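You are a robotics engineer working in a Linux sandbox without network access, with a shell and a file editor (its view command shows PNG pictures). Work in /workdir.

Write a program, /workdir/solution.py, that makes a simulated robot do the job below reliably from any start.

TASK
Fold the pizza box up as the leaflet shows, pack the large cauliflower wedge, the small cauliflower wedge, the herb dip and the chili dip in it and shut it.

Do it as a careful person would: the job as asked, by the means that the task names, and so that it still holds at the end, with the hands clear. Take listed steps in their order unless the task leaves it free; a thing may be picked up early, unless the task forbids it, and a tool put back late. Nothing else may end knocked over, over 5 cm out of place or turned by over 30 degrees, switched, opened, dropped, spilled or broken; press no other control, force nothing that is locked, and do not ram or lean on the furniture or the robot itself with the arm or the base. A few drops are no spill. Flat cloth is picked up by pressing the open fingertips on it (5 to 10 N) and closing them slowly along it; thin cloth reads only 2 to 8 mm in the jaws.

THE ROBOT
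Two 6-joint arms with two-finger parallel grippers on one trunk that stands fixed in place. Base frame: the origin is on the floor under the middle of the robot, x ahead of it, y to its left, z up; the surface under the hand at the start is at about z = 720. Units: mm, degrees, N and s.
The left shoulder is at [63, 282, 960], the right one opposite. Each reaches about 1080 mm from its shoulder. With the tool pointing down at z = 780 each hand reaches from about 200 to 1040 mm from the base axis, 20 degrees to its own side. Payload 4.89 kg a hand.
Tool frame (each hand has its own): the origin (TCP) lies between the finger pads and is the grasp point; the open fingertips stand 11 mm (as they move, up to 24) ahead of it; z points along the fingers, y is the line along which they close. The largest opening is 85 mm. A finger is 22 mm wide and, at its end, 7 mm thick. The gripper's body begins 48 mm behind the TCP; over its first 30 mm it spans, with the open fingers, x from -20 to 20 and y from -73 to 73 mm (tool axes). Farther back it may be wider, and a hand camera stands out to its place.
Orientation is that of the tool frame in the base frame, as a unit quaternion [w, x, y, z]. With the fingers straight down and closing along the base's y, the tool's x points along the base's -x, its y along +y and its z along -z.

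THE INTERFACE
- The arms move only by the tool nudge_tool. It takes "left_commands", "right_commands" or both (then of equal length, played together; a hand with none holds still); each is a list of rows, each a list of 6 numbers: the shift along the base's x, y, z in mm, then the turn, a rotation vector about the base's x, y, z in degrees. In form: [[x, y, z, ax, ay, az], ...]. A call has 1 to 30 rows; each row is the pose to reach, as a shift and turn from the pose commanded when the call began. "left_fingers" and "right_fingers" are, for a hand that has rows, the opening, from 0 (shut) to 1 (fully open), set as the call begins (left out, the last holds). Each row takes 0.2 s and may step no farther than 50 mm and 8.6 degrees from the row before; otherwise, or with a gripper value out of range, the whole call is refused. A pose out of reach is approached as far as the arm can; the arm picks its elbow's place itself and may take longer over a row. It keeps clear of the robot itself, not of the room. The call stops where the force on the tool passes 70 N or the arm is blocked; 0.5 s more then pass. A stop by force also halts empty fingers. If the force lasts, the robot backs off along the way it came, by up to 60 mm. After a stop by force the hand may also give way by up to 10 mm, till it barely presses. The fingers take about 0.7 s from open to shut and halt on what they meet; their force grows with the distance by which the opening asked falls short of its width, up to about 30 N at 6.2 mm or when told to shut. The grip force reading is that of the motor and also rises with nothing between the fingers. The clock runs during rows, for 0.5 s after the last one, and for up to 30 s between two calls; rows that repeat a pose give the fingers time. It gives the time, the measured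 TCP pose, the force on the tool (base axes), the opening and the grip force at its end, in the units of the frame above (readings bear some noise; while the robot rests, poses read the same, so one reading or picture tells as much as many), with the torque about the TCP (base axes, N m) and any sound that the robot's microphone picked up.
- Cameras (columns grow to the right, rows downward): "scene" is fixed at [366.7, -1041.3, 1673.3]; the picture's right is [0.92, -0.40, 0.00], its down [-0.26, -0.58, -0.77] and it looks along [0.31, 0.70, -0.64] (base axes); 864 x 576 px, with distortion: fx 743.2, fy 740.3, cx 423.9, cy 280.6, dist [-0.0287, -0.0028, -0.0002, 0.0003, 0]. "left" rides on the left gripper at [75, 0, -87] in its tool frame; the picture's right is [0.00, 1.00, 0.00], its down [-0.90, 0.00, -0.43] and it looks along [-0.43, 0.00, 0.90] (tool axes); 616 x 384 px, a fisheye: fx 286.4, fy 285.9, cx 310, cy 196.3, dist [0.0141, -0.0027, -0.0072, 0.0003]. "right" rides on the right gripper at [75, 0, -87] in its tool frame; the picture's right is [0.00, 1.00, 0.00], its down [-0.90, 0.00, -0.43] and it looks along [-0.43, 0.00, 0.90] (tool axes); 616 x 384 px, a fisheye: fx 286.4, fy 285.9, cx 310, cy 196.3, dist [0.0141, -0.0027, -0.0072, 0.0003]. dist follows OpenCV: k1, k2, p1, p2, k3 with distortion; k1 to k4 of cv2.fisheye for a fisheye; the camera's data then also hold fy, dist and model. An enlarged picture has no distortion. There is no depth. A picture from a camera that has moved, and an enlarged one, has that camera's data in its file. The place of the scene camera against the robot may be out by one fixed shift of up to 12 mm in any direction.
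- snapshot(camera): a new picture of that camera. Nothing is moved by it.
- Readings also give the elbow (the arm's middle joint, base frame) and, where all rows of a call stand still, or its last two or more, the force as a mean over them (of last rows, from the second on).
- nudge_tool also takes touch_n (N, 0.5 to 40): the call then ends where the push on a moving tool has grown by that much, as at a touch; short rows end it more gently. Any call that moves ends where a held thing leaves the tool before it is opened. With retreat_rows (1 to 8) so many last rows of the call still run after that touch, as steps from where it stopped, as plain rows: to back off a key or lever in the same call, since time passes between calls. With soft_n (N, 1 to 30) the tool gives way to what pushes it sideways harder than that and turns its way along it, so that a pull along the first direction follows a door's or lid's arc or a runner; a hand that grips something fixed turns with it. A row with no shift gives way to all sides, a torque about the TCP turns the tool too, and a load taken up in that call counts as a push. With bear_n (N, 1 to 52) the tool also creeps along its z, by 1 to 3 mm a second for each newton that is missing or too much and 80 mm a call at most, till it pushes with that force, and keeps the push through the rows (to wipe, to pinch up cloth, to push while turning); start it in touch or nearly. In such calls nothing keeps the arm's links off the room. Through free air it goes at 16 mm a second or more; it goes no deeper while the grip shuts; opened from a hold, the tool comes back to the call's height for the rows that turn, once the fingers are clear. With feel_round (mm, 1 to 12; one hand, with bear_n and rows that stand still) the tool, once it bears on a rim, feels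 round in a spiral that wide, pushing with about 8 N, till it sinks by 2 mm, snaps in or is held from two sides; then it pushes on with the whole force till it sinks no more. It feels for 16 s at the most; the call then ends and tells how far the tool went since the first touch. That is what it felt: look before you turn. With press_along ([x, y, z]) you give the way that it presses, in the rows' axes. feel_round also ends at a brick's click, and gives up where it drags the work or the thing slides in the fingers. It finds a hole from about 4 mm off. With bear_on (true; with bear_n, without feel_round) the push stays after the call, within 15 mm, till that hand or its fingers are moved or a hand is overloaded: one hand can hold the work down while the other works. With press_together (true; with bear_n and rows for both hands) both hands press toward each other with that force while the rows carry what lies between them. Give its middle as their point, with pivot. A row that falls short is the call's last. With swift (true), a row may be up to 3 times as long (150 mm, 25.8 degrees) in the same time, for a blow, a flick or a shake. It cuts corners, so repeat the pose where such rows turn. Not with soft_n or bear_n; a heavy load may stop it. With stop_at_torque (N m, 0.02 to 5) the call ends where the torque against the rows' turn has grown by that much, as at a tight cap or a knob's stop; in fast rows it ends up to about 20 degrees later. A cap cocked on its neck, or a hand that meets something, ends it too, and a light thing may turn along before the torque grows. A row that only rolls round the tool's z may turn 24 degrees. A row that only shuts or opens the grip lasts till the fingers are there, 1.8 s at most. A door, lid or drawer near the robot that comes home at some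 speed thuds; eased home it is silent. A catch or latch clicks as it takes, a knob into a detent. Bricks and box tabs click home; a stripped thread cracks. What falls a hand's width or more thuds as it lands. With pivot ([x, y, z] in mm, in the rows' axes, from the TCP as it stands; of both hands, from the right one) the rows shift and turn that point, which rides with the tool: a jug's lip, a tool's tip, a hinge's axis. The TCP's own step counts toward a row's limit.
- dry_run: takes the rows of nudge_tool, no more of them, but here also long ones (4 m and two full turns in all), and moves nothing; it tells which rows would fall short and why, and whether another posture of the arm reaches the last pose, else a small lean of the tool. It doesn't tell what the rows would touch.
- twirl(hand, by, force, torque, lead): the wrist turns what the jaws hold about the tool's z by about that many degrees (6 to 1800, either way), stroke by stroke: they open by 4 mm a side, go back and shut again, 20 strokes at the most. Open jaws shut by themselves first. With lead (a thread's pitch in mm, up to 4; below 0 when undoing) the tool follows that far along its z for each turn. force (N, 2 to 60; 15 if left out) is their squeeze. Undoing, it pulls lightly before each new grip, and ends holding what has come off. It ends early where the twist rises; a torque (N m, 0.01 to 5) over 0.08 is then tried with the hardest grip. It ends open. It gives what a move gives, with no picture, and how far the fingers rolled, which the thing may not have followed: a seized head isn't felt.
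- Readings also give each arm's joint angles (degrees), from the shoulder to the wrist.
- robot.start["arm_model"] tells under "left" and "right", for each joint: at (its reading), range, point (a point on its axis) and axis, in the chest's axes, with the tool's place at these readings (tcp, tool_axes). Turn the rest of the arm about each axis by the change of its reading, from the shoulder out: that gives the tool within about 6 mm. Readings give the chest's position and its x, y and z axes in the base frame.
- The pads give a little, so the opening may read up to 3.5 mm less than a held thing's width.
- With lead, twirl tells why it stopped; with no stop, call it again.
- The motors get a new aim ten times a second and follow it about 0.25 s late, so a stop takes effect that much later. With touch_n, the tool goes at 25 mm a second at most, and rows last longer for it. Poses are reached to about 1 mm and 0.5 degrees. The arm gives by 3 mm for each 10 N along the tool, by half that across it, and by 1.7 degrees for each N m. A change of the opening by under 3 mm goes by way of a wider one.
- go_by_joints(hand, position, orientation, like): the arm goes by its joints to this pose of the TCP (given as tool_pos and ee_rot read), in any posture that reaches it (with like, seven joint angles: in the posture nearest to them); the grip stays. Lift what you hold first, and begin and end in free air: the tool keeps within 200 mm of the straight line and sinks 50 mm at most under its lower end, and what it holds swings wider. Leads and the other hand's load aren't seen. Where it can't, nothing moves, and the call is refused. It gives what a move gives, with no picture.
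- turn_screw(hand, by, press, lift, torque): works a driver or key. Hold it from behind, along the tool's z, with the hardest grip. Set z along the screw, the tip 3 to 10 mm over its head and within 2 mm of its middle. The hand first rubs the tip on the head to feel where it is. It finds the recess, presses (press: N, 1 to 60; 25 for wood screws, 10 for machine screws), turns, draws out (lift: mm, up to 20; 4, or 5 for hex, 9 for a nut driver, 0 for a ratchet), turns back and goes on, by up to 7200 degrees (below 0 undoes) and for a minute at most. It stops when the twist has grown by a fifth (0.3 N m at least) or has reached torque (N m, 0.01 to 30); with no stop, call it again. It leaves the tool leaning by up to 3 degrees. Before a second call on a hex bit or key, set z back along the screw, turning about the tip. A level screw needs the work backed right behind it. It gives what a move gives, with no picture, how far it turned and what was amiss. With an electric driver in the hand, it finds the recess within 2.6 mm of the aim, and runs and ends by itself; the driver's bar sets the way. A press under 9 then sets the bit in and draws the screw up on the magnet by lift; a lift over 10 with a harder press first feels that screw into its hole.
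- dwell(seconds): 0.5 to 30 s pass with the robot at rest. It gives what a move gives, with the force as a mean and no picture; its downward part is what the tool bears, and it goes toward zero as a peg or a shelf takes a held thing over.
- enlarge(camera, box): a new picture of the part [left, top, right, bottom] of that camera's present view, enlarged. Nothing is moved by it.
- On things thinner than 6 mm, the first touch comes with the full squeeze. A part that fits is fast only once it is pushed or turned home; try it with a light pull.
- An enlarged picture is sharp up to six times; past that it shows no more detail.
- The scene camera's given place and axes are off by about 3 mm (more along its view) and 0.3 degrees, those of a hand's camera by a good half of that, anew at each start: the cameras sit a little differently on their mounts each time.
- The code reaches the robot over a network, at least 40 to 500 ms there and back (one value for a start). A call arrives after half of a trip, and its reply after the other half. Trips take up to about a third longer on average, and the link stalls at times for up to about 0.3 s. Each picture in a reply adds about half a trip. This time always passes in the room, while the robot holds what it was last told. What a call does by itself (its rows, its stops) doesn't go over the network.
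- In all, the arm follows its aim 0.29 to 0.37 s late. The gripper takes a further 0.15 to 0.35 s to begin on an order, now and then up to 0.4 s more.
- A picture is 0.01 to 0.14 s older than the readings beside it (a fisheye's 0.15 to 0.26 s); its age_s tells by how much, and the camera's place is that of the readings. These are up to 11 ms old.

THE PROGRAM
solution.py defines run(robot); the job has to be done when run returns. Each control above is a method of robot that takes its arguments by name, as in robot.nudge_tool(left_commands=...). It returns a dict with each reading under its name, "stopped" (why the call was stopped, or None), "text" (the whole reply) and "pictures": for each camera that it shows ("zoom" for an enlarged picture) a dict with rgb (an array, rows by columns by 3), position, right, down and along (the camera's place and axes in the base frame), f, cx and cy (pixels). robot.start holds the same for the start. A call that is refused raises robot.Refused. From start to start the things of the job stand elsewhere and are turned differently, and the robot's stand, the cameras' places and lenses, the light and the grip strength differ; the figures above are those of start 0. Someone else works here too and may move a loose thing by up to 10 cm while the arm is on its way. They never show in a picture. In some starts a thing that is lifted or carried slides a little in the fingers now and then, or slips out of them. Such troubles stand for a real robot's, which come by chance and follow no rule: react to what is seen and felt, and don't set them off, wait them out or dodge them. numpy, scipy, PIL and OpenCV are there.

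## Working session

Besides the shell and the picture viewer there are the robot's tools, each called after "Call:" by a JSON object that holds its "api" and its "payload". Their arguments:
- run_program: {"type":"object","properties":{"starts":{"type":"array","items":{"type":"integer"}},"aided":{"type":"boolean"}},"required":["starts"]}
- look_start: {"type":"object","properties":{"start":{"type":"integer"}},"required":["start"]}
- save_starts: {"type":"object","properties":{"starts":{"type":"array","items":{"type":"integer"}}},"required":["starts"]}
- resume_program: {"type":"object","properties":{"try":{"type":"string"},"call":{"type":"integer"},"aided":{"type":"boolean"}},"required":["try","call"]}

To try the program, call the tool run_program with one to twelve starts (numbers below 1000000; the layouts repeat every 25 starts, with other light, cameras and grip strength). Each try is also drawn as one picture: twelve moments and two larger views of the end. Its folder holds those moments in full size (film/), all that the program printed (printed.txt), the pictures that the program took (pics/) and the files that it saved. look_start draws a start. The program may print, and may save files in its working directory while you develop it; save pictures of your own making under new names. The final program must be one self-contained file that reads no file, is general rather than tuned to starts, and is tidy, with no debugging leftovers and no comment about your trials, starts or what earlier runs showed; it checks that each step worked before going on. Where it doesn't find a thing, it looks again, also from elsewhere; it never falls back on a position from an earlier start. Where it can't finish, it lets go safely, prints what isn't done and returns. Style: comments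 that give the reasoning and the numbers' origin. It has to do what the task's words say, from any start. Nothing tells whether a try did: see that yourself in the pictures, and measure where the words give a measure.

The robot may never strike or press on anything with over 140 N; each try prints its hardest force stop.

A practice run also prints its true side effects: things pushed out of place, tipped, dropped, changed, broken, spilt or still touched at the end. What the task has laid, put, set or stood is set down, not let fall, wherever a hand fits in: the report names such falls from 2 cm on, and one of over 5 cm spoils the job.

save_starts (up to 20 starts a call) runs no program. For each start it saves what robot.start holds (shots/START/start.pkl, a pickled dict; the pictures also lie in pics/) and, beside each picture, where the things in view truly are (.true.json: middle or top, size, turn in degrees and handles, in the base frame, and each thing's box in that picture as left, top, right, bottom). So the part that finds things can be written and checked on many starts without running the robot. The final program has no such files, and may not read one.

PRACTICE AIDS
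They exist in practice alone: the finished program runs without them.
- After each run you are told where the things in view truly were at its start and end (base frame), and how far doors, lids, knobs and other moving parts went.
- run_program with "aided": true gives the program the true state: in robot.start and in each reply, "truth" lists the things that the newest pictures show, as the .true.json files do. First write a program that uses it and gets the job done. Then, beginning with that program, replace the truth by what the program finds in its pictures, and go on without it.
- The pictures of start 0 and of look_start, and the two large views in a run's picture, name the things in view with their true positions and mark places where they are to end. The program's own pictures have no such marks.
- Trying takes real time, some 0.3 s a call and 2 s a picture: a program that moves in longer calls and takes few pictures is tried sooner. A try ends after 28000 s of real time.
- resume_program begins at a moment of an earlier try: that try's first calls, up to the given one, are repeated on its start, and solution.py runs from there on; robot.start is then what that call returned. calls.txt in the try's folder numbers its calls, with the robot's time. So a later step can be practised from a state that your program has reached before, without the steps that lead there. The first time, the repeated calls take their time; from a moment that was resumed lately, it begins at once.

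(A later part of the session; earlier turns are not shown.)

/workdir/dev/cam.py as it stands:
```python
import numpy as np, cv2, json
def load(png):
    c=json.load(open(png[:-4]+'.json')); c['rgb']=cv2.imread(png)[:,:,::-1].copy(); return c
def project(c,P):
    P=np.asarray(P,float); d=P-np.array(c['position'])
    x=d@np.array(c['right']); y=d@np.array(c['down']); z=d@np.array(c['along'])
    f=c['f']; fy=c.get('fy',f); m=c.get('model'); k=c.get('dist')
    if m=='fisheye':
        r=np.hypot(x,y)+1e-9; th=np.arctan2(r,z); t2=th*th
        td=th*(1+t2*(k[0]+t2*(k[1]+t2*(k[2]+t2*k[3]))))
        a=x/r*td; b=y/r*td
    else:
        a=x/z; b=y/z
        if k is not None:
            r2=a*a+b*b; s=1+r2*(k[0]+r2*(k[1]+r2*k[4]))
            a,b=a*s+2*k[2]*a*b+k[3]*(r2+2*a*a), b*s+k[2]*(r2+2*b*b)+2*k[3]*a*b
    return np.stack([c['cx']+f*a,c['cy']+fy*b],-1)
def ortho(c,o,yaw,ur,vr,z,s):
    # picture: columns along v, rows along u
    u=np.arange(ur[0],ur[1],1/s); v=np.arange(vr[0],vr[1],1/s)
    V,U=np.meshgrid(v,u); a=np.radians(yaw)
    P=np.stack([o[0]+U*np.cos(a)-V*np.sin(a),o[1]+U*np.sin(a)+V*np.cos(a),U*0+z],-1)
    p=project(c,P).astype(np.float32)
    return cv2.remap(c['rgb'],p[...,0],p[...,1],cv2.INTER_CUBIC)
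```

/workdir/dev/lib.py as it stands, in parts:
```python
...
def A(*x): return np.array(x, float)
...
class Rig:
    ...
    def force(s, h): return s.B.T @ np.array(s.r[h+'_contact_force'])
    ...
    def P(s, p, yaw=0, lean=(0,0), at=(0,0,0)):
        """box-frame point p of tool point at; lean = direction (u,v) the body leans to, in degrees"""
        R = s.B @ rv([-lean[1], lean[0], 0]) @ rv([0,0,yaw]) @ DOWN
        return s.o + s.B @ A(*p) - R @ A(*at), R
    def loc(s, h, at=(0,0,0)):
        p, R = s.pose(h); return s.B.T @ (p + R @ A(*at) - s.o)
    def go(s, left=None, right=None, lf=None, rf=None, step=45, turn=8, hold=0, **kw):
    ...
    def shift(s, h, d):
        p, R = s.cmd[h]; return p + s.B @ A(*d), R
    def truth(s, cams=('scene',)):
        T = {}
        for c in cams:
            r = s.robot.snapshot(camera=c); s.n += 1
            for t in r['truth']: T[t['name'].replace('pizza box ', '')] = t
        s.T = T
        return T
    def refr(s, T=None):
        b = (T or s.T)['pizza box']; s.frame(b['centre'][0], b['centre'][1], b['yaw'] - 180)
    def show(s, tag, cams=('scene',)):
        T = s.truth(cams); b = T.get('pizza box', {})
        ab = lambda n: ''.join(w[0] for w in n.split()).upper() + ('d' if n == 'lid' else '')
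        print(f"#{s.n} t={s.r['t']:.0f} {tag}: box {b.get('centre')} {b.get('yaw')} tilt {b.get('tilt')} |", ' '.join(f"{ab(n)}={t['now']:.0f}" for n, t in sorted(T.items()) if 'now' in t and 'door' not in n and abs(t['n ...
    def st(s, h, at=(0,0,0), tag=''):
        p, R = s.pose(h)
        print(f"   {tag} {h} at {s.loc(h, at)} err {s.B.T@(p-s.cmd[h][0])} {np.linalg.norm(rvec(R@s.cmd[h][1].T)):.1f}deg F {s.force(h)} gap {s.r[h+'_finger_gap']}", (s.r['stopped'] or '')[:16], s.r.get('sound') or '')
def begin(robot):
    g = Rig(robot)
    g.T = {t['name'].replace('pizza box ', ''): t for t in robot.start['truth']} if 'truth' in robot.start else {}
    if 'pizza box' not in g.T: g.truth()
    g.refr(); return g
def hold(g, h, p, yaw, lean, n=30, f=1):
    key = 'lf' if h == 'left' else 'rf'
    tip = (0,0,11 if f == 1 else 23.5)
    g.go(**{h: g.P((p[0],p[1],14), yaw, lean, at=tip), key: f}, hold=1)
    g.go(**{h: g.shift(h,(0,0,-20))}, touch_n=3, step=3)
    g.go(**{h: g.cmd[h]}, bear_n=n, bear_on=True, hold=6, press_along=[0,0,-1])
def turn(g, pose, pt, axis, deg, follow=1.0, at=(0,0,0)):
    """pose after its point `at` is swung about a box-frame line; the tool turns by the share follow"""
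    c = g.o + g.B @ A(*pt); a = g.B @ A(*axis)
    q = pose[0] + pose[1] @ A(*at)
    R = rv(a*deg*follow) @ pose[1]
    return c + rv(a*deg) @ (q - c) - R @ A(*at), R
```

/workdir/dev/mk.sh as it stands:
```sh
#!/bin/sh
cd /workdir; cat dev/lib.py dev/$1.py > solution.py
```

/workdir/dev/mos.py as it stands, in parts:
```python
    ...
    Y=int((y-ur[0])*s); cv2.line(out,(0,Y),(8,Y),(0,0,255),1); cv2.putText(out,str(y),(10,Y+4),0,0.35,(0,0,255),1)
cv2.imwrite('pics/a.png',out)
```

Call:
{"api": "run_program", "payload": {"starts": [2], "aided": true}}

```text
start 2: the program ran to its end; ended at 66 s after 48 calls; force stops 0; side effects: pizza box is still touched; picture: runs/009_start2/film.png
truly, at the start (base frame, mm): pizza box middle [724.0, -69.0, 721.0], turned -180.0 degrees; large cauliflower wedge middle [861.0, 253.0, 734.0], turned 82.0 degrees; pizza box inside top [724.0, -70.0, 723.0], turned -180.0 degrees; small cauliflower wedge middle [774.0, 267.0, 734.0], turned -98.0 degrees; herb dip middle [949.0, 201.0, 734.0], turned 82.0 degrees; chili dip middle [961.0, 282.0, 734.0], turned 82.0 degrees; pizza box right back ear middle [596.0, -202.0, 721.0], turned to 0.0 degrees (shut 90.0, open 0.0); door lever middle [439.0, 622.0, 1021.0], turned to -0.0 degrees (shut 0.0, open 40.0); pizza box right side middle [595.0, -70.0, 721.0], turned to 0.0 degrees (shut 90.0, open 0.0); pizza box back wall middle [725.0, -203.0, 721.0], turned to -0.0 degrees (shut 90.0, open 0.0); pizza box right lid wing middle [607.0, -336.0, 721.0], turned to 0.0 degrees (shut 90.0, open 0.0); pizza box right front ear middle [594.0, 63.0, 721.0], turned to -0.0 degrees (shut 90.0, open 0.0); pizza box lid middle [726.0, -332.0, 721.0], turned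 to 0.0 degrees (shut 90.0, open 0.0); pizza box front wall middle [723.0, 66.0, 721.0], turned to -0.0 degrees (shut 90.0, open 0.0); pizza box inner wall middle [723.0, 127.0, 721.0], turned to 0.0 degrees (shut 90.0, open 0.0); pizza box wall top middle [723.0, 97.0, 721.0], turned to -0.0 degrees (shut 90.0, open 0.0)
truly, at the end (base frame, mm): pizza box middle [727.0, -70.0, 721.0], turned -179.0 degrees; large cauliflower wedge middle [861.0, 253.0, 734.0], turned 82.0 degrees; pizza box inside top [727.0, -71.0, 723.0], turned -179.0 degrees; small cauliflower wedge middle [774.0, 267.0, 734.0], turned -98.0 degrees; herb dip middle [949.0, 201.0, 734.0], turned 82.0 degrees; chili dip middle [961.0, 282.0, 734.0], turned 82.0 degrees; pizza box right side middle [598.0, -71.0, 722.0], turned to 1.2 degrees (shut 90.0, open 0.0); pizza box right back ear middle [600.0, -204.0, 722.0], turned to 0.1 degrees (shut 90.0, open 0.0); pizza box front wall middle [725.0, 65.0, 721.0], turned to 0.0 degrees (shut 90.0, open 0.0); pizza box left side middle [856.0, -68.0, 721.0], turned to 0.0 degrees (shut 90.0, open 0.0); pizza box wall top middle [725.0, 96.0, 722.0], turned to -0.0 degrees (shut 90.0, open 0.0); pizza box back wall middle [729.0, -204.0, 721.0], turned to 0.0 degrees (shut 90.0, open 0.0); pizza box left front ear middle [854.0, 65.0, 722.0], turned to 0.0 degrees (shut 90.0, open 0.0); pizza box right front ear middle [596.0, 61.0, 722.0], turned to 0.0 degrees (shut 90.0, open 0.0); pizza box inner wall middle [724.0, 126.0, 722.0], turned to -0.0 degrees (shut 90.0, open 0.0); pizza box left back ear middle [858.0, -200.0, 722.0], turned to 0.0 degrees (shut 90.0, open 0.0)
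truly, parts that move: pizza box right back ear turns from 90 (shut) to 0 (open) degrees: 0 at the start, 0 to 0.1 on the way, 0.1 at the end; door lever turns from 0 (shut) to 40 (open) degrees: -0 at the start, -0 to -0 on the way, -0 at the end; pizza box right side turns from 90 (shut) to 0 (open) degrees: 0 at the start, 0 to 1.2 on the way, 1.2 at the end; pizza box back wall turns from 90 (shut) to 0 (open) degrees: -0 at the start, -0 to -0 on the way, 0 at the end; pizza box right lid wing turns from 90 (shut) to 0 (open) degrees: 0 at the start, 0 to 0 on the way, 0 at the end; pizza box right front ear turns from 90 (shut) to 0 (open) degrees: -0 at the start, -0 to -0 on the way, 0 at the end; pizza box lid turns from 90 (shut) to 0 (open) degrees: 0 at the start, 0 to 0 on the way, 0 at the end; pizza box front wall turns from 90 (shut) to 0 (open) degrees: -0 at the start, -0 to -0 on the way, 0 at the end
    right at [-164.6  -50.4    0.4] err [0. 0. 0.] 0.0deg F [-0.7  0.   1.6] gap 0.0 stopped in row 5 
    right at [-152.9  -49.7    0.2] err [0. 0. 0.] 0.0deg F [-7.4 -0.7  1.9] gap 0.0  
    right at [-144.7  -49.8   21.6] err [0. 0. 0.] 0.0deg F [ 0.9 -0.7  0. ] gap 0.0  
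#10 t=19 (90, 0, 0, 9): box [726.0, -69.0, 721.0] -179.0 tilt 0 | 
#12 t=20 free: box [726.0, -69.0, 721.0] -179.0 tilt 0 | 
    right at [-165.4  -50.3    0.5] err [0. 0. 0.] 0.0deg F [-1.7  0.1  2.4] gap 0.0 stopped in row 6 
    right at [-156.4  -50.7    0.3] err [0. 0. 0.] 0.0deg F [-7.7  0.5  2.5] gap 0.0  
    right at [-150.6  -50.4   21.7] err [0. 0. 0.] 0.0deg F [ 0.1 -0.4  0.6] gap 0.0  
#19 t=31 (0, 0, 0, 9): box [727.0, -70.0, 721.0] -179.0 tilt 0 | 
#21 t=32 free: box [727.0, -70.0, 721.0] -179.0 tilt 0 | 
    right at [-164.7  -49.6    0.5] err [0. 0. 0.] 0.0deg F [ 1.2 -0.5  2.2] gap 0.0 stopped in row 6 
    right at [-149.9  -50.7    3.1] err [0. 0. 0.] 0.0deg F [-3.4  0.9  7.2] gap 0.0  
    right at [-128.4  -50.4   20.4] err [0. 0. 0.] 0.0deg F [-0.  -0.3 -0.3] gap 0.0  
#28 t=43 (90, 0, 1, 9): box [727.0, -70.0, 721.0] -179.0 tilt 0 | 
#30 t=44 free: box [727.0, -70.0, 721.0] -179.0 tilt 0 | 
    right at [-164.2  -50.1    0.3] err [0. 0. 0.] 0.0deg F [ 0.7 -0.3  2.2] gap 0.0 stopped in row 6 
    right at [-156.7  -49.6    0.3] err [0. 0. 0.] 0.0deg F [-9.7 -2.2  4.1] gap 0.0  
    right at [-143.1  -49.3   22.4] err [0. 0. 0.] 0.0deg F [ 0.7 -0.3  1.1] gap 0.0  
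#37 t=55 (0, 0, 1, 9): box [727.0, -70.0, 721.0] -179.0 tilt 0 | RS=1
#39 t=56 free: box [727.0, -70.0, 721.0] -179.0 tilt 0 | RS=1
    right at [-164.9  -50.5    0.4] err [0. 0. 0.] 0.0deg F [-0.6  0.6  1.8] gap 0.0 stopped in row 5 
    right at [-157.   -50.3    0.3] err [0. 0. 0.] 0.0deg F [-9.9 -1.   4.1] gap 0.0  
    right at [-140.   -50.    22.7] err [0. 0. 0.] 0.0deg F [-0.1  0.8  0.2] gap 0.0  
#46 t=65 (0, 8, 1, 10): box [727.0, -70.0, 721.0] -179.0 tilt 0 | RS=1
#48 t=66 free: box [727.0, -70.0, 721.0] -179.0 tilt 0 | RS=1
done
```

```bash
cd /workdir; sed -i "s/{t\['now'\]:.0f}/{t['now']:.1f}/" dev/lib.py; cat > dev/e1.py <<'E'
def run(robot):
    g = begin(robot)
    hold(g,'left',(0,20),90,(0,25),35)
    for yaw,half,lean,follow,N in ((0,11,0,0,11),(0,11,0,1,11)):
        g.truth(); g.refr()
        tip=A(0,0,23.5)+ (g.P((0,0,0),yaw)[1].T@g.B@A(half,0,0))
        g.go(right=g.P((-165,-50,10), yaw, (lean,0), at=tip), rf=0, hold=1)
        g.go(right=g.shift('right',(0,0,-18)), touch_n=2, step=3)
        g.go(right=g.shift('right',(8,0,0)))
        for i in range(8):
            g.go(right=g.shift('right',(1,0,0)),hold=2)
            if g.force('right')[0]<-N: break
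        c0=g.cmd['right']
        for t in np.arange(3,37,3):
            g.go(right=turn(g,c0,(-101.5,0,1.5),(0,1,0),t,follow,tip),hold=2)
            p=g.loc('right',tip); F=g.force('right'); a=g.truth()['right side']['now']
            print(t,p,F,a,'tq %.3f'%(-.0548*(F[2]*np.cos(np.radians(a))+F[0]*np.sin(np.radians(a)))))
            if t>6 and F[0]>-1: break
        g.go(right=g.shift('right',(-20,0,0))); g.show('free')
        if g.T['right side']['now']>3: break
    print('done')
E
dev/mk.sh e1
```

```text
(no output)
```

Call:
{"api": "run_program", "payload": {"starts": [2], "aided": true}}

```text
start 2: the program ran to its end; ended at 55 s after 51 calls; force stops 0; side effects: pizza box is still touched; picture: runs/010_start2/film.png
truly, at the start (base frame, mm): pizza box middle [724.0, -69.0, 721.0], turned -180.0 degrees; large cauliflower wedge middle [861.0, 253.0, 734.0], turned 82.0 degrees; pizza box inside top [724.0, -70.0, 723.0], turned -180.0 degrees; small cauliflower wedge middle [774.0, 267.0, 734.0], turned -98.0 degrees; herb dip middle [949.0, 201.0, 734.0], turned 82.0 degrees; chili dip middle [961.0, 282.0, 734.0], turned 82.0 degrees; pizza box right back ear middle [596.0, -202.0, 721.0], turned to 0.0 degrees (shut 90.0, open 0.0); door lever middle [439.0, 622.0, 1021.0], turned to -0.0 degrees (shut 0.0, open 40.0); pizza box right side middle [595.0, -70.0, 721.0], turned to 0.0 degrees (shut 90.0, open 0.0); pizza box back wall middle [725.0, -203.0, 721.0], turned to -0.0 degrees (shut 90.0, open 0.0); pizza box right lid wing middle [607.0, -336.0, 721.0], turned to 0.0 degrees (shut 90.0, open 0.0); pizza box right front ear middle [594.0, 63.0, 721.0], turned to -0.0 degrees (shut 90.0, open 0.0);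 pizza box lid middle [726.0, -332.0, 721.0], turned to 0.0 degrees (shut 90.0, open 0.0); pizza box front wall middle [723.0, 66.0, 721.0], turned to -0.0 degrees (shut 90.0, open 0.0); pizza box inner wall middle [723.0, 127.0, 721.0], turned to 0.0 degrees (shut 90.0, open 0.0); pizza box wall top middle [723.0, 97.0, 721.0], turned to -0.0 degrees (shut 90.0, open 0.0)
truly, at the end (base frame, mm): pizza box middle [728.0, -69.0, 721.0], turned -179.0 degrees; large cauliflower wedge middle [861.0, 253.0, 734.0], turned 82.0 degrees; pizza box inside top [728.0, -71.0, 723.0], turned -179.0 degrees; small cauliflower wedge middle [774.0, 267.0, 734.0], turned -98.0 degrees; herb dip middle [949.0, 201.0, 734.0], turned 82.0 degrees; chili dip middle [961.0, 282.0, 734.0], turned 82.0 degrees; pizza box right side middle [599.0, -71.0, 721.0], turned to 0.0 degrees (shut 90.0, open 0.0); pizza box right back ear middle [602.0, -204.0, 722.0], turned to 0.1 degrees (shut 90.0, open 0.0); pizza box front wall middle [726.0, 65.0, 721.0], turned to 0.0 degrees (shut 90.0, open 0.0); pizza box left side middle [857.0, -67.0, 722.0], turned to 0.0 degrees (shut 90.0, open 0.0); pizza box wall top middle [725.0, 96.0, 722.0], turned to -0.0 degrees (shut 90.0, open 0.0); pizza box back wall middle [731.0, -203.0, 721.0], turned to 0.0 degrees (shut 90.0, open 0.0); pizza box left front ear middle [855.0, 66.0, 722.0], turned to 0.0 degrees (shut 90.0, open 0.0); pizza box right front ear middle [597.0, 61.0, 722.0], turned to 0.0 degrees (shut 90.0, open 0.0); pizza box inner wall middle [725.0, 126.0, 722.0], turned to -0.0 degrees (shut 90.0, open 0.0); pizza box left back ear middle [860.0, -199.0, 722.0], turned to 0.0 degrees (shut 90.0, open 0.0)
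truly, parts that move: pizza box right back ear turns from 90 (shut) to 0 (open) degrees: 0 at the start, 0 to 0.1 on the way, 0.1 at the end; door lever turns from 0 (shut) to 40 (open) degrees: -0 at the start, -0 to -0 on the way, -0 at the end; pizza box right side turns from 90 (shut) to 0 (open) degrees: 0 at the start, 0 to 10.1 on the way, 0 at the end; pizza box back wall turns from 90 (shut) to 0 (open) degrees: -0 at the start, -0 to -0 on the way, 0 at the end; pizza box right lid wing turns from 90 (shut) to 0 (open) degrees: 0 at the start, 0 to 0 on the way, 0 at the end; pizza box right front ear turns from 90 (shut) to 0 (open) degrees: -0 at the start, -0 to -0 on the way, 0 at the end; pizza box lid turns from 90 (shut) to 0 (open) degrees: 0 at the start, 0 to 0 on the way, 0 at the end; pizza box front wall turns from 90 (shut) to 0 (open) degrees: -0 at the start, -0 to -0 on the way, 0 at the end
3 [-153.   -50.1    2.7] [-7.3  2.  -0.4] 1.5 tq 0.032
6 [-152.7  -50.2    5.7] [-9.  -0.2 -1.8] 4.5 tq 0.137
9 [-152.4  -50.3    6.6] [-8.4  0.2 -1.5] 5.8 tq 0.128
12 [-151.9  -50.2    9.1] [-8.2 -2.5 -1.6] 8.1 tq 0.150
15 [-151.7  -50.    11.2] [-7.5 -1.4 -2. ] 10.1 tq 0.180
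18 [-147.1  -49.8   16.5] [ 0.4  0.1 -0.5] 0.0 tq 0.027
#28 t=33 free: box [727.0, -69.0, 721.0] -179.0 tilt 0 | 
3 [-155.3  -50.6    1.9] [-10.9  -0.   -0.6] 0.4 tq 0.037
6 [-155.3  -50.6    3.5] [-10.2  -0.2  -0.9] 2.1 tq 0.070
9 [-154.9  -50.7    6. ] [-9.  -3.8 -0.4] 4.6 tq 0.061
12 [-154.4  -50.4    8.2] [-8.   0.1 -1.5] 6.9 tq 0.134
15 [-153.9  -50.3   11.2] [-8.6 -1.2 -2.3] 9.1 tq 0.199
18 [-149.   -50.7   15.4] [0.2 0.2 0. ] 0.0 tq -0.000
#51 t=54 free: box [728.0, -69.0, 721.0] -179.0 tilt 0 | 
done
```

```bash
cd /workdir; cat > dev/e1.py <<'E'
def run(robot):
    g = begin(robot)
    hold(g,'left',(20,50),90,(0,25),35)
    for yaw,half,lean,follow,N in ((90,-42.5,-4,0,11),):
        g.truth(); g.refr()
        tip=A(0,0,11)+ (g.P((0,0,0),yaw)[1].T@g.B@A(half,0,0))
        g.go(right=g.P((-163,-50,10), yaw, (lean,0), at=tip), rf=1, hold=1)
        g.go(right=g.shift('right',(0,0,-18)), touch_n=2, step=3); g.st('right',tip)
        g.go(right=g.shift('right',(6,0,0)))
        for i in range(12):
            g.go(right=g.shift('right',(1,0,0)),hold=2)
            if g.force('right')[0]<-N: break
        g.st('right',tip)
        c0=g.cmd['right']
        for t in list(np.arange(3,30,3))+[35,40,50,60,70,80]:
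            g.go(right=turn(g,c0,(-101.5,0,1.5),(0,1,0),t,follow,tip),hold=2)
            p=g.loc('right',tip); F=g.force('right'); a=g.truth()['right side']['now']
            print(t,p,F,a,'tq %.3f'%(-.0548*(F[2]*np.cos(np.radians(a))+F[0]*np.sin(np.radians(a)))), 'off %.1f'%(p[2]-54.8*np.sin(np.radians(a))))
            if t>6 and F[0]>-1: break
        g.go(right=g.shift('right',(-20,0,0))); g.show('free')
        if g.T['right side']['now']>3: break
    print('done')
E
dev/mk.sh e1
```

```text
(no output)
```

Call:
{"api": "run_program", "payload": {"starts": [2], "aided": true}}

```text
start 2: the program ran to its end; ended at 36 s after 29 calls; force stops 0; side effects: pizza box is still touched; picture: runs/011_start2/film.png
truly, at the start (base frame, mm): pizza box middle [724.0, -69.0, 721.0], turned -180.0 degrees; large cauliflower wedge middle [861.0, 253.0, 734.0], turned 82.0 degrees; pizza box inside top [724.0, -70.0, 723.0], turned -180.0 degrees; small cauliflower wedge middle [774.0, 267.0, 734.0], turned -98.0 degrees; herb dip middle [949.0, 201.0, 734.0], turned 82.0 degrees; chili dip middle [961.0, 282.0, 734.0], turned 82.0 degrees; pizza box right back ear middle [596.0, -202.0, 721.0], turned to 0.0 degrees (shut 90.0, open 0.0); door lever middle [439.0, 622.0, 1021.0], turned to -0.0 degrees (shut 0.0, open 40.0); pizza box right side middle [595.0, -70.0, 721.0], turned to 0.0 degrees (shut 90.0, open 0.0); pizza box back wall middle [725.0, -203.0, 721.0], turned to -0.0 degrees (shut 90.0, open 0.0); pizza box right lid wing middle [607.0, -336.0, 721.0], turned to 0.0 degrees (shut 90.0, open 0.0); pizza box right front ear middle [594.0, 63.0, 721.0], turned to -0.0 degrees (shut 90.0, open 0.0); pizza box lid middle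 [726.0, -332.0, 721.0], turned to 0.0 degrees (shut 90.0, open 0.0); pizza box front wall middle [723.0, 66.0, 721.0], turned to -0.0 degrees (shut 90.0, open 0.0); pizza box inner wall middle [723.0, 127.0, 721.0], turned to 0.0 degrees (shut 90.0, open 0.0); pizza box wall top middle [723.0, 97.0, 721.0], turned to -0.0 degrees (shut 90.0, open 0.0)
truly, at the end (base frame, mm): pizza box middle [728.0, -69.0, 721.0], turned -179.0 degrees; large cauliflower wedge middle [861.0, 253.0, 734.0], turned 82.0 degrees; pizza box inside top [728.0, -71.0, 723.0], turned -179.0 degrees; small cauliflower wedge middle [774.0, 267.0, 734.0], turned -98.0 degrees; herb dip middle [949.0, 201.0, 734.0], turned 82.0 degrees; chili dip middle [961.0, 282.0, 734.0], turned 82.0 degrees; pizza box right side middle [599.0, -71.0, 721.0], turned to 0.0 degrees (shut 90.0, open 0.0); pizza box front wall middle [726.0, 65.0, 721.0], turned to 0.0 degrees (shut 90.0, open 0.0); pizza box right back ear middle [601.0, -204.0, 722.0], turned to 0.0 degrees (shut 90.0, open 0.0); pizza box wall top middle [725.0, 96.0, 722.0], turned to -0.0 degrees (shut 90.0, open 0.0); pizza box left side middle [857.0, -67.0, 721.0], turned to 0.0 degrees (shut 90.0, open 0.0); pizza box left front ear middle [855.0, 66.0, 722.0], turned to 0.0 degrees (shut 90.0, open 0.0); pizza box inner wall middle [725.0, 126.0, 722.0], turned to -0.0 degrees (shut 90.0, open 0.0); pizza box back wall middle [730.0, -203.0, 721.0], turned to 0.0 degrees (shut 90.0, open 0.0); pizza box right front ear middle [597.0, 61.0, 722.0], turned to 0.0 degrees (shut 90.0, open 0.0); pizza box left back ear middle [859.0, -200.0, 722.0], turned to 0.0 degrees (shut 90.0, open 0.0)
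truly, parts that move: pizza box right back ear turns from 90 (shut) to 0 (open) degrees: 0 at the start, 0 to 0 on the way, 0 at the end; door lever turns from 0 (shut) to 40 (open) degrees: -0 at the start, -0 to -0 on the way, -0 at the end; pizza box right side turns from 90 (shut) to 0 (open) degrees: 0 at the start, 0 to 7.7 on the way, 0 at the end; pizza box back wall turns from 90 (shut) to 0 (open) degrees: -0 at the start, -0 to -0 on the way, 0 at the end; pizza box right lid wing turns from 90 (shut) to 0 (open) degrees: 0 at the start, 0 to 0 on the way, 0 at the end; pizza box right front ear turns from 90 (shut) to 0 (open) degrees: -0 at the start, -0 to -0 on the way, 0 at the end; pizza box lid turns from 90 (shut) to 0 (open) degrees: 0 at the start, 0 to 0 on the way, 0 at the end; pizza box front wall turns from 90 (shut) to 0 (open) degrees: -0 at the start, -0 to -0 on the way, 0 at the end
    right at [-162.4  -50.3    0. ] err [0. 0. 0.] 0.0deg F [-1.   0.8  1.4] gap 85.5 stopped in row 5 
    right at [-151.   -51.3    0.8] err [-4.5 -0.6  0.4] 0.8deg F [-13.3  -4.2   2.2] gap 85.5  
3 [-151.   -51.5    1.6] [-11.7  -3.8  -0.2] 0.9 tq 0.021 off 0.7
6 [-150.4  -51.4    3.1] [-12.8  -5.7  -0.2] 2.6 tq 0.043 off 0.7
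9 [-150.3  -51.4    5.6] [-12.1  -3.4  -0.7] 5.4 tq 0.101 off 0.5
12 [-149.9  -51.4    8.2] [-9.8 -3.4 -1.1] 7.7 tq 0.132 off 0.8
15 [-146.2  -49.8   11.3] [ 0.1  0.1 -0.5] 0.0 tq 0.027 off 11.3
#29 t=36 free: box [728.0, -69.0, 721.0] -179.0 tilt 0 | 
done
```

```bash
cd /workdir; cat > dev/e1.py <<'E'
def run(robot):
    g = begin(robot)
    hold(g,'left',(20,50),90,(0,25),45)
    for yaw,half,lean,follow,N,ex in ((90,-42.5,-3,0,12,3),(0,11,0,0,12,3),(0,11,0,1,12,3),(90,-42.5,-3,0,20,3),(0,11,0,0,20,3),(0,11,12,0,14,3),(45,12,0,0,14,3)):
        g.truth(); g.refr()
        tip=A(0,0,11 if half<0 else 23.5)+ (g.P((0,0,0),yaw)[1].T@g.B@A(half,0,0))
        g.go(right=g.P((-163,-50,10), yaw, (lean,0), at=tip), rf=int(half<0), hold=2)
        g.go(right=g.shift('right',(0,0,-18)), touch_n=2, step=3)
        g.go(right=g.shift('right',(7,0,-1)))
        for i in range(12):
            g.go(right=g.shift('right',(1.5,0,0)),hold=2)
            if g.force('right')[0]<-N: break
        g.st('right',tip)
        c0=g.cmd['right']
        path=[turn(g,c0,(-101.5,0,1.5),(0,1,0),t,follow,tip) for t in (8,16,24,32)]
        path=[(p+g.B@A(ex*(i+1)/4,0,0),R) for i,(p,R) in enumerate(path)]
        g.go(right=path,turn=8.5)
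        g.st('right',tip); g.show((yaw,lean,follow,N))
        g.go(right=g.shift('right',(-30,0,0))); g.show('free')
        if g.T['right side']['now']>5: break
    print('done')
E
dev/mk.sh e1
```

```text
(no output)
```

Call:
{"api": "run_program", "payload": {"starts": [2], "aided": true}}

```text
start 2: the program ran to its end; ended at 23 s after 15 calls; force stops 0; side effects: pizza box is still touched; picture: runs/012_start2/film.png
truly, at the start (base frame, mm): pizza box middle [724.0, -69.0, 721.0], turned -180.0 degrees; large cauliflower wedge middle [861.0, 253.0, 734.0], turned 82.0 degrees; pizza box inside top [724.0, -70.0, 723.0], turned -180.0 degrees; small cauliflower wedge middle [774.0, 267.0, 734.0], turned -98.0 degrees; herb dip middle [949.0, 201.0, 734.0], turned 82.0 degrees; chili dip middle [961.0, 282.0, 734.0], turned 82.0 degrees; pizza box right back ear middle [596.0, -202.0, 721.0], turned to 0.0 degrees (shut 90.0, open 0.0); door lever middle [439.0, 622.0, 1021.0], turned to -0.0 degrees (shut 0.0, open 40.0); pizza box right side middle [595.0, -70.0, 721.0], turned to 0.0 degrees (shut 90.0, open 0.0); pizza box back wall middle [725.0, -203.0, 721.0], turned to -0.0 degrees (shut 90.0, open 0.0); pizza box right lid wing middle [607.0, -336.0, 721.0], turned to 0.0 degrees (shut 90.0, open 0.0); pizza box right front ear middle [594.0, 63.0, 721.0], turned to -0.0 degrees (shut 90.0, open 0.0); pizza box lid middle [726.0, -332.0, 721.0], turned to 0.0 degrees (shut 90.0, open 0.0); pizza box front wall middle [723.0, 66.0, 721.0], turned to -0.0 degrees (shut 90.0, open 0.0); pizza box inner wall middle [723.0, 127.0, 721.0], turned to 0.0 degrees (shut 90.0, open 0.0); pizza box wall top middle [723.0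, 97.0, 721.0], turned to -0.0 degrees (shut 90.0, open 0.0)
truly, at the end (base frame, mm): pizza box middle [728.0, -69.0, 721.0], turned -179.0 degrees; large cauliflower wedge middle [861.0, 253.0, 734.0], turned 82.0 degrees; pizza box inside top [728.0, -71.0, 723.0], turned -179.0 degrees; small cauliflower wedge middle [774.0, 267.0, 734.0], turned -98.0 degrees; herb dip middle [949.0, 201.0, 734.0], turned 82.0 degrees; chili dip middle [961.0, 282.0, 734.0], turned 82.0 degrees; pizza box right side middle [599.0, -71.0, 724.0], turned to 5.9 degrees (shut 90.0, open 0.0); pizza box front wall middle [726.0, 65.0, 721.0], turned to 0.0 degrees (shut 90.0, open 0.0); pizza box right back ear middle [601.0, -204.0, 724.0], turned to 0.0 degrees (shut 90.0, open 0.0); pizza box wall top middle [725.0, 96.0, 722.0], turned to -0.0 degrees (shut 90.0, open 0.0); pizza box left side middle [857.0, -67.0, 721.0], turned to 0.0 degrees (shut 90.0, open 0.0); pizza box left front ear middle [855.0, 65.0, 722.0], turned to 0.0 degrees (shut 90.0, open 0.0); pizza box inner wall middle [725.0, 126.0, 722.0], turned to -0.0 degrees (shut 90.0, open 0.0); pizza box back wall middle [730.0, -203.0, 721.0], turned to 0.0 degrees (shut 90.0, open 0.0); pizza box right front ear middle [597.0, 61.0, 724.0], turned to 0.0 degrees (shut 90.0, open 0.0); pizza box left back ear middle [859.0, -200.0, 722.0], turned to 0.0 degrees (shut 90.0, open 0.0)
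truly, parts that move: pizza box right back ear turns from 90 (shut) to 0 (open) degrees: 0 at the start, 0 to 0 on the way, 0 at the end; door lever turns from 0 (shut) to 40 (open) degrees: -0 at the start, -0 to -0 on the way, -0 at the end; pizza box right side turns from 90 (shut) to 0 (open) degrees: 0 at the start, 0 to 24.5 on the way, 5.9 at the end; pizza box back wall turns from 90 (shut) to 0 (open) degrees: -0 at the start, -0 to -0 on the way, 0 at the end; pizza box right lid wing turns from 90 (shut) to 0 (open) degrees: 0 at the start, 0 to 0 on the way, 0 at the end; pizza box right front ear turns from 90 (shut) to 0 (open) degrees: -0 at the start, -0 to -0 on the way, 0 at the end; pizza box lid turns from 90 (shut) to 0 (open) degrees: 0 at the start, 0 to 0 on the way, 0 at the end; pizza box front wall turns from 90 (shut) to 0 (open) degrees: -0 at the start, -0 to -0 on the way, 0 at the end
    right at [-154.1  -50.4    0.1] err [-4.6  0.1  0.7] 0.8deg F [-12.3  -1.2   4.6] gap 85.7  
    right at [-146.1  -51.5   22.5] err [-5.5 -0.9 -2.6] 0.8deg F [-12.   -4.4  -0.1] gap 85.7  
#13 t=21 (90, -3, 0, 12): box [728.0, -69.0, 721.0] -179.0 tilt 0 | RS=24.5
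#15 t=22 free: box [728.0, -69.0, 721.0] -179.0 tilt 0 | RS=5.9
done
```

```bash
cd /workdir; cat > dev/e1.py <<'E'
def run(robot):
    g = begin(robot)
    hold(g,'left',(25,50),90,(0,25),45)
    yaw,half,lean,follow,N,ex=(90,-42.5,-3,0,12,3)
    g.truth(); g.refr()
    tip=A(0,0,11 if half<0 else 23.5)+ (g.P((0,0,0),yaw)[1].T@g.B@A(half,0,0))
    g.go(right=g.P((-163,-50,10), yaw, (lean,0), at=tip), rf=int(half<0), hold=2)
    g.go(right=g.shift('right',(0,0,-18)), touch_n=2, step=3)
    g.go(right=g.shift('right',(7,0,-1)))
    for i in range(12):
        g.go(right=g.shift('right',(1.5,0,0)),hold=2)
        if g.force('right')[0]<-N: break
    c0=g.cmd['right']
    path=[turn(g,c0,(-101.5,0,1.5),(0,1,0),t,follow,tip) for t in (8,16,24,32,40,48,56)]
    path=[(p+g.B@A(ex*(i+1)/4,0,0),R) for i,(p,R) in enumerate(path)]
    g.go(right=path,turn=8.5)
    g.st('right',tip); g.show((yaw,lean,follow,N))
    g.go(right=[g.shift('right',(-40,0,0)),g.shift('right',(-40,0,40))]); g.show('free'); g.refr()
    tip=A(0,0,23.5)+ (g.P((0,0,0),0)[1].T@g.B@A(11,0,0))
    g.go(right=g.P((-170,-50,70),0,at=tip),rf=0)
    for a in (75,90,110,120,135,150,165):
        r=np.radians(a); z=min(35,45*np.sin(r)+3)
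        g.go(right=g.P((-165 if a<80 else -150,-50,z),0,at=tip))
        g.go(right=g.P((-101.5-z/np.tan(r)-1.5/np.sin(r),-50,z),0,at=tip),step=12,hold=3)
        F=g.force('right'); a1=g.truth()['right side']['now']
        g.go(right=g.P((-150,-50,z),0,at=tip),step=12)
        a2=g.truth()['right side']['now']; robot.dwell(seconds=10); a3=g.truth()['right side']['now']
        print(a,F,'pushed',a1,'free',a2,'10s',a3)
    robot.dwell(seconds=30); g.show('30');robot.dwell(seconds=30); g.show('60')
    print('done')
E
dev/mk.sh e1
```

```text
(no output)
```

Call:
{"api": "run_program", "payload": {"starts": [2], "aided": true}}

```text
start 2: the program ran to its end; ended at 206 s after 70 calls; force stops 0; side effects: pizza box is still touched; pizza box right side is still touched; picture: runs/013_start2/film.png
truly, at the start (base frame, mm): pizza box middle [724.0, -69.0, 721.0], turned -180.0 degrees; large cauliflower wedge middle [861.0, 253.0, 734.0], turned 82.0 degrees; pizza box inside top [724.0, -70.0, 723.0], turned -180.0 degrees; small cauliflower wedge middle [774.0, 267.0, 734.0], turned -98.0 degrees; herb dip middle [949.0, 201.0, 734.0], turned 82.0 degrees; chili dip middle [961.0, 282.0, 734.0], turned 82.0 degrees; pizza box right back ear middle [596.0, -202.0, 721.0], turned to 0.0 degrees (shut 90.0, open 0.0); door lever middle [439.0, 622.0, 1021.0], turned to -0.0 degrees (shut 0.0, open 40.0); pizza box right side middle [595.0, -70.0, 721.0], turned to 0.0 degrees (shut 90.0, open 0.0); pizza box back wall middle [725.0, -203.0, 721.0], turned to -0.0 degrees (shut 90.0, open 0.0); pizza box right lid wing middle [607.0, -336.0, 721.0], turned to 0.0 degrees (shut 90.0, open 0.0); pizza box right front ear middle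 [594.0, 63.0, 721.0], turned to -0.0 degrees (shut 90.0, open 0.0); pizza box lid middle [726.0, -332.0, 721.0], turned to 0.0 degrees (shut 90.0, open 0.0); pizza box front wall middle [723.0, 66.0, 721.0], turned to -0.0 degrees (shut 90.0, open 0.0); pizza box inner wall middle [723.0, 127.0, 721.0], turned to 0.0 degrees (shut 90.0, open 0.0); pizza box wall top middle [723.0, 97.0, 721.0], turned to -0.0 degrees (shut 90.0, open 0.0)
truly, at the end (base frame, mm): pizza box middle [730.0, -69.0, 721.0], turned -179.0 degrees; large cauliflower wedge middle [861.0, 253.0, 734.0], turned 82.0 degrees; pizza box inside top [730.0, -71.0, 723.0], turned -179.0 degrees; small cauliflower wedge middle [774.0, 267.0, 734.0], turned -98.0 degrees; herb dip middle [949.0, 201.0, 734.0], turned 82.0 degrees; chili dip middle [961.0, 282.0, 734.0], turned 82.0 degrees; pizza box right side middle [601.0, -71.0, 727.0], turned to 12.0 degrees (shut 90.0, open 0.0); pizza box front wall middle [728.0, 65.0, 722.0], turned to 0.1 degrees (shut 90.0, open 0.0); pizza box right back ear middle [604.0, -203.0, 727.0], turned to -0.0 degrees (shut 90.0, open 0.0); pizza box wall top middle [727.0, 96.0, 722.0], turned to -0.0 degrees (shut 90.0, open 0.0); pizza box left side middle [859.0, -67.0, 722.0], turned to 0.1 degrees (shut 90.0, open 0.0); pizza box left front ear middle [857.0, 66.0, 722.0], turned to 0.0 degrees (shut 90.0, open 0.0); pizza box inner wall middle [727.0, 127.0, 722.0], turned to -0.0 degrees (shut 90.0, open 0.0); pizza box right front ear middle [600.0, 62.0, 727.0], turned to -0.0 degrees (shut 90.0, open 0.0); pizza box back wall middle [732.0, -203.0, 721.0], turned to 0.0 degrees (shut 90.0, open 0.0); pizza box left back ear middle [861.0, -200.0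, 722.0], turned to 0.1 degrees (shut 90.0, open 0.0)
truly, parts that move: pizza box right back ear turns from 90 (shut) to 0 (open) degrees: 0 at the start, 0 to 0 on the way, -0 at the end; door lever turns from 0 (shut) to 40 (open) degrees: -0 at the start, -0 to -0 on the way, -0 at the end; pizza box right side turns from 90 (shut) to 0 (open) degrees: 0 at the start, 0 to 50.2 on the way, 12 at the end; pizza box back wall turns from 90 (shut) to 0 (open) degrees: -0 at the start, -0 to -0 on the way, 0 at the end; pizza box right lid wing turns from 90 (shut) to 0 (open) degrees: 0 at the start, 0 to 0 on the way, 0 at the end; pizza box right front ear turns from 90 (shut) to 0 (open) degrees: -0 at the start, -0 to -0 on the way, -0 at the end; pizza box lid turns from 90 (shut) to 0 (open) degrees: 0 at the start, 0 to 0 on the way, 0 at the end; pizza box front wall turns from 90 (shut) to 0 (open) degrees: -0 at the start, -0 to 0.1 on the way, 0.1 at the end
    right at [-129.3  -51.2   41.8] err [-4.7 -0.8  2.3] 1.2deg F [-14.3  -2.6   9.7] gap 85.8  
#14 t=23 (90, -3, 0, 12): box [729.0, -69.0, 721.0] -179.0 tilt 0 | RS=50.2
#16 t=25 free: box [729.0, -69.0, 721.0] -179.0 tilt 0 | RS=20.8
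75 [0.1 0.5 0.1] pushed 20.8 free 20.8 10s 20.8
90 [ 0.2 -0.1 -1.1] pushed 20.8 free 20.8 10s 20.7
110 [-0.4  0.7 -0.3] pushed 20.7 free 20.7 10s 20.7
120 [-0.2  0.  -0.5] pushed 20.7 free 20.7 10s 20.7
135 [-0.5 -0.8  0.5] pushed 20.7 free 20.7 10s 20.7
150 [ 0.2 -0.3  0.1] pushed 20.7 free 20.7 10s 20.7
165 [-0.1  0.   0.5] pushed 15.7 free 11.9 10s 11.9
#60 t=134 30: box [730.0, -69.0, 721.0] -179.0 tilt 0 | RS=12.0
#61 t=134 60: box [730.0, -69.0, 721.0] -179.0 tilt 0 | RS=12.0
done
```

```bash
cd /workdir; python3 - <<'E'
s=open('dev/e1.py').read()
i=s.index("    g.go(right=g.P((-170,-50,70)")
s=s[:i]+'''    g.go(right=g.P((-170,-50,50),0,at=tip),rf=0)
    a3=20
    for a in (60,75,90,110,130,150,165):
        r=np.radians(a)
        def pt(t):
            t=np.radians(t)
            if t<np.pi/2: return (-101.5-55*np.cos(t)-1.5*np.sin(t),-50,max(3,55*np.sin(t)-15))
            return (-101.5-40*np.cos(t)-1.5*np.sin(t),-50,1.5+40*np.sin(t)-1.5*np.cos(t))
        p=A(*pt(a3)); g.go(right=[g.P(p+A(-25,0,0),0,at=tip)])
        g.go(right=[g.P(pt(t),0,at=tip) for t in np.arange(a3,a+7.9,8).clip(0,a)],hold=3)
        F=g.force('right'); a1=g.truth()['right side']['now']
        g.go(right=[g.P(pt(t),0,at=tip) for t in np.arange(a,89,-8)]+[g.P((-175,-50,35),0,at=tip)],step=12)
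        a2=g.truth()['right side']['now']; robot.dwell(seconds=10); a3=g.truth()['right side']['now']
        print(a,F,'pushed',a1,'free',a2,'10s',a3)
    robot.dwell(seconds=30); g.show('30')
    print('done')
'''
open('dev/e1.py','w').write(s)
E
dev/mk.sh e1
```

```text
(no output)
```

Call:
{"api": "run_program", "payload": {"starts": [2], "aided": true}}

```text
start 2: the program ran to its end; ended at 186 s after 68 calls; force stops 0; side effects: pizza box is still touched; picture: runs/014_start2/film.png
truly, at the start (base frame, mm): pizza box middle [724.0, -69.0, 721.0], turned -180.0 degrees; large cauliflower wedge middle [861.0, 253.0, 734.0], turned 82.0 degrees; pizza box inside top [724.0, -70.0, 723.0], turned -180.0 degrees; small cauliflower wedge middle [774.0, 267.0, 734.0], turned -98.0 degrees; herb dip middle [949.0, 201.0, 734.0], turned 82.0 degrees; chili dip middle [961.0, 282.0, 734.0], turned 82.0 degrees; pizza box right back ear middle [596.0, -202.0, 721.0], turned to 0.0 degrees (shut 90.0, open 0.0); door lever middle [439.0, 622.0, 1021.0], turned to -0.0 degrees (shut 0.0, open 40.0); pizza box right side middle [595.0, -70.0, 721.0], turned to 0.0 degrees (shut 90.0, open 0.0); pizza box back wall middle [725.0, -203.0, 721.0], turned to -0.0 degrees (shut 90.0, open 0.0); pizza box right lid wing middle [607.0, -336.0, 721.0], turned to 0.0 degrees (shut 90.0, open 0.0); pizza box right front ear middle [594.0, 63.0, 721.0], turned to -0.0 degrees (shut 90.0, open 0.0); pizza box lid middle [726.0, -332.0, 721.0], turned to 0.0 degrees (shut 90.0, open 0.0); pizza box front wall middle [723.0, 66.0, 721.0], turned to -0.0 degrees (shut 90.0, open 0.0); pizza box inner wall middle [723.0, 127.0, 721.0], turned to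 0.0 degrees (shut 90.0, open 0.0); pizza box wall top middle [723.0, 97.0, 721.0], turned to -0.0 degrees (shut 90.0, open 0.0)
truly, at the end (base frame, mm): pizza box middle [730.0, -69.0, 721.0], turned -179.0 degrees; large cauliflower wedge middle [861.0, 253.0, 734.0], turned 82.0 degrees; pizza box inside top [730.0, -71.0, 723.0], turned -179.0 degrees; small cauliflower wedge middle [774.0, 267.0, 734.0], turned -98.0 degrees; herb dip middle [949.0, 201.0, 734.0], turned 82.0 degrees; chili dip middle [961.0, 282.0, 734.0], turned 82.0 degrees; pizza box front wall middle [728.0, 65.0, 722.0], turned to 0.1 degrees (shut 90.0, open 0.0); pizza box right side middle [626.0, -71.0, 749.0], turned to 84.5 degrees (shut 90.0, open 0.0); pizza box right back ear middle [616.0, -201.0, 748.0], turned to -24.1 degrees (shut 90.0, open 0.0); pizza box wall top middle [728.0, 96.0, 722.0], turned to -0.0 degrees (shut 90.0, open 0.0); pizza box left side middle [859.0, -67.0, 722.0], turned to 0.1 degrees (shut 90.0, open 0.0); pizza box left front ear middle [857.0, 66.0, 722.0], turned to 0.0 degrees (shut 90.0, open 0.0); pizza box inner wall middle [727.0, 126.0, 722.0], turned to -0.0 degrees (shut 90.0, open 0.0); pizza box right front ear middle [612.0, 59.0, 748.0], turned to -24.2 degrees (shut 90.0, open 0.0); pizza box back wall middle [732.0, -203.0, 722.0], turned to 0.1 degrees (shut 90.0, open 0.0); pizza box left back ear middle [861.0, -200.0, 722.0], turned to 0.1 degrees (shut 90.0, open 0.0)
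truly, parts that move: pizza box right back ear turns from 90 (shut) to 0 (open) degrees: 0 at the start, -45.1 to 0 on the way, -24.1 at the end; door lever turns from 0 (shut) to 40 (open) degrees: -0 at the start, -0 to -0 on the way, -0 at the end; pizza box right side turns from 90 (shut) to 0 (open) degrees: 0 at the start, 0 to 151.8 on the way, 84.5 at the end; pizza box back wall turns from 90 (shut) to 0 (open) degrees: -0 at the start, -0 to 0.1 on the way, 0.1 at the end; pizza box right lid wing turns from 90 (shut) to 0 (open) degrees: 0 at the start, 0 to 0 on the way, 0 at the end; pizza box right front ear turns from 90 (shut) to 0 (open) degrees: -0 at the start, -45.2 to -0 on the way, -24.2 at the end; pizza box lid turns from 90 (shut) to 0 (open) degrees: 0 at the start, 0 to 0 on the way, 0 at the end; pizza box front wall turns from 90 (shut) to 0 (open) degrees: -0 at the start, -0 to 0.1 on the way, 0.1 at the end
    right at [-129.2  -51.2   42. ] err [-4.6 -0.8  2.5] 1.2deg F [-13.8  -2.    9.3] gap 85.8  
#14 t=23 (90, -3, 0, 12): box [729.0, -69.0, 721.0] -179.0 tilt 0 | RS=50.4
#16 t=25 free: box [729.0, -69.0, 721.0] -179.0 tilt 0 | RS=21.1
60 [-7.8  2.   2.1] pushed 57.7 free 27.0 10s 27.0
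75 [-4.9 -1.3  2.3] pushed 70.7 free 34.6 10s 34.6
90 [-3.6 -0.1 -0.2] pushed 87.6 free 44.5 10s 44.5
110 [-4.6 -0.5 -1.6] pushed 107.1 free 55.5 10s 55.5
130 [-3.2 -1.2  3.5] pushed 125.8 free 66.4 10s 66.4
150 [-7.7  2.4  8.4] pushed 142.2 free 76.9 10s 76.9
165 [-7.2 -4.7 14.8] pushed 151.8 free 84.5 10s 84.5
#60 t=144 30: box [730.0, -69.0, 721.0] -179.0 tilt 0 | RBE=-24.1 RFE=-24.2 RS=84.5
done
```

```bash
cd /workdir
cat > dev/tab.py <<'E'
import sys; sys.path.insert(0,'dev')
from cam import *
ims=[]
for i in range(12):
    c=load(f'shots/{i}/pics/000_scene.png')
    s=0.5
    im=ortho(c,(0,0),0,(450,1250),(-600,550),721,s)[:,:,::-1].copy()
    for x in range(500,1250,100): cv2.line(im,(0,int((x-450)*s)),(10,int((x-450)*s)),(0,0,255)); cv2.putText(im,str(x),(12,int((x-450)*s)+4),0,0.35,(0,0,255))
    for y in (-420,420): cv2.circle(im,(int((y+600)*s),int((60-450)*s)),int(900*s),(255,0,0),1)
    cv2.putText(im,str(i),(540,20),0,0.7,(0,0,255),2)
    ims.append(im)
cv2.imwrite('pics/a.png',np.vstack([np.hstack(ims[r*3:r*3+3]) for r in range(4)]))
E
python3 dev/tab.py
```

```text
(no output)
```

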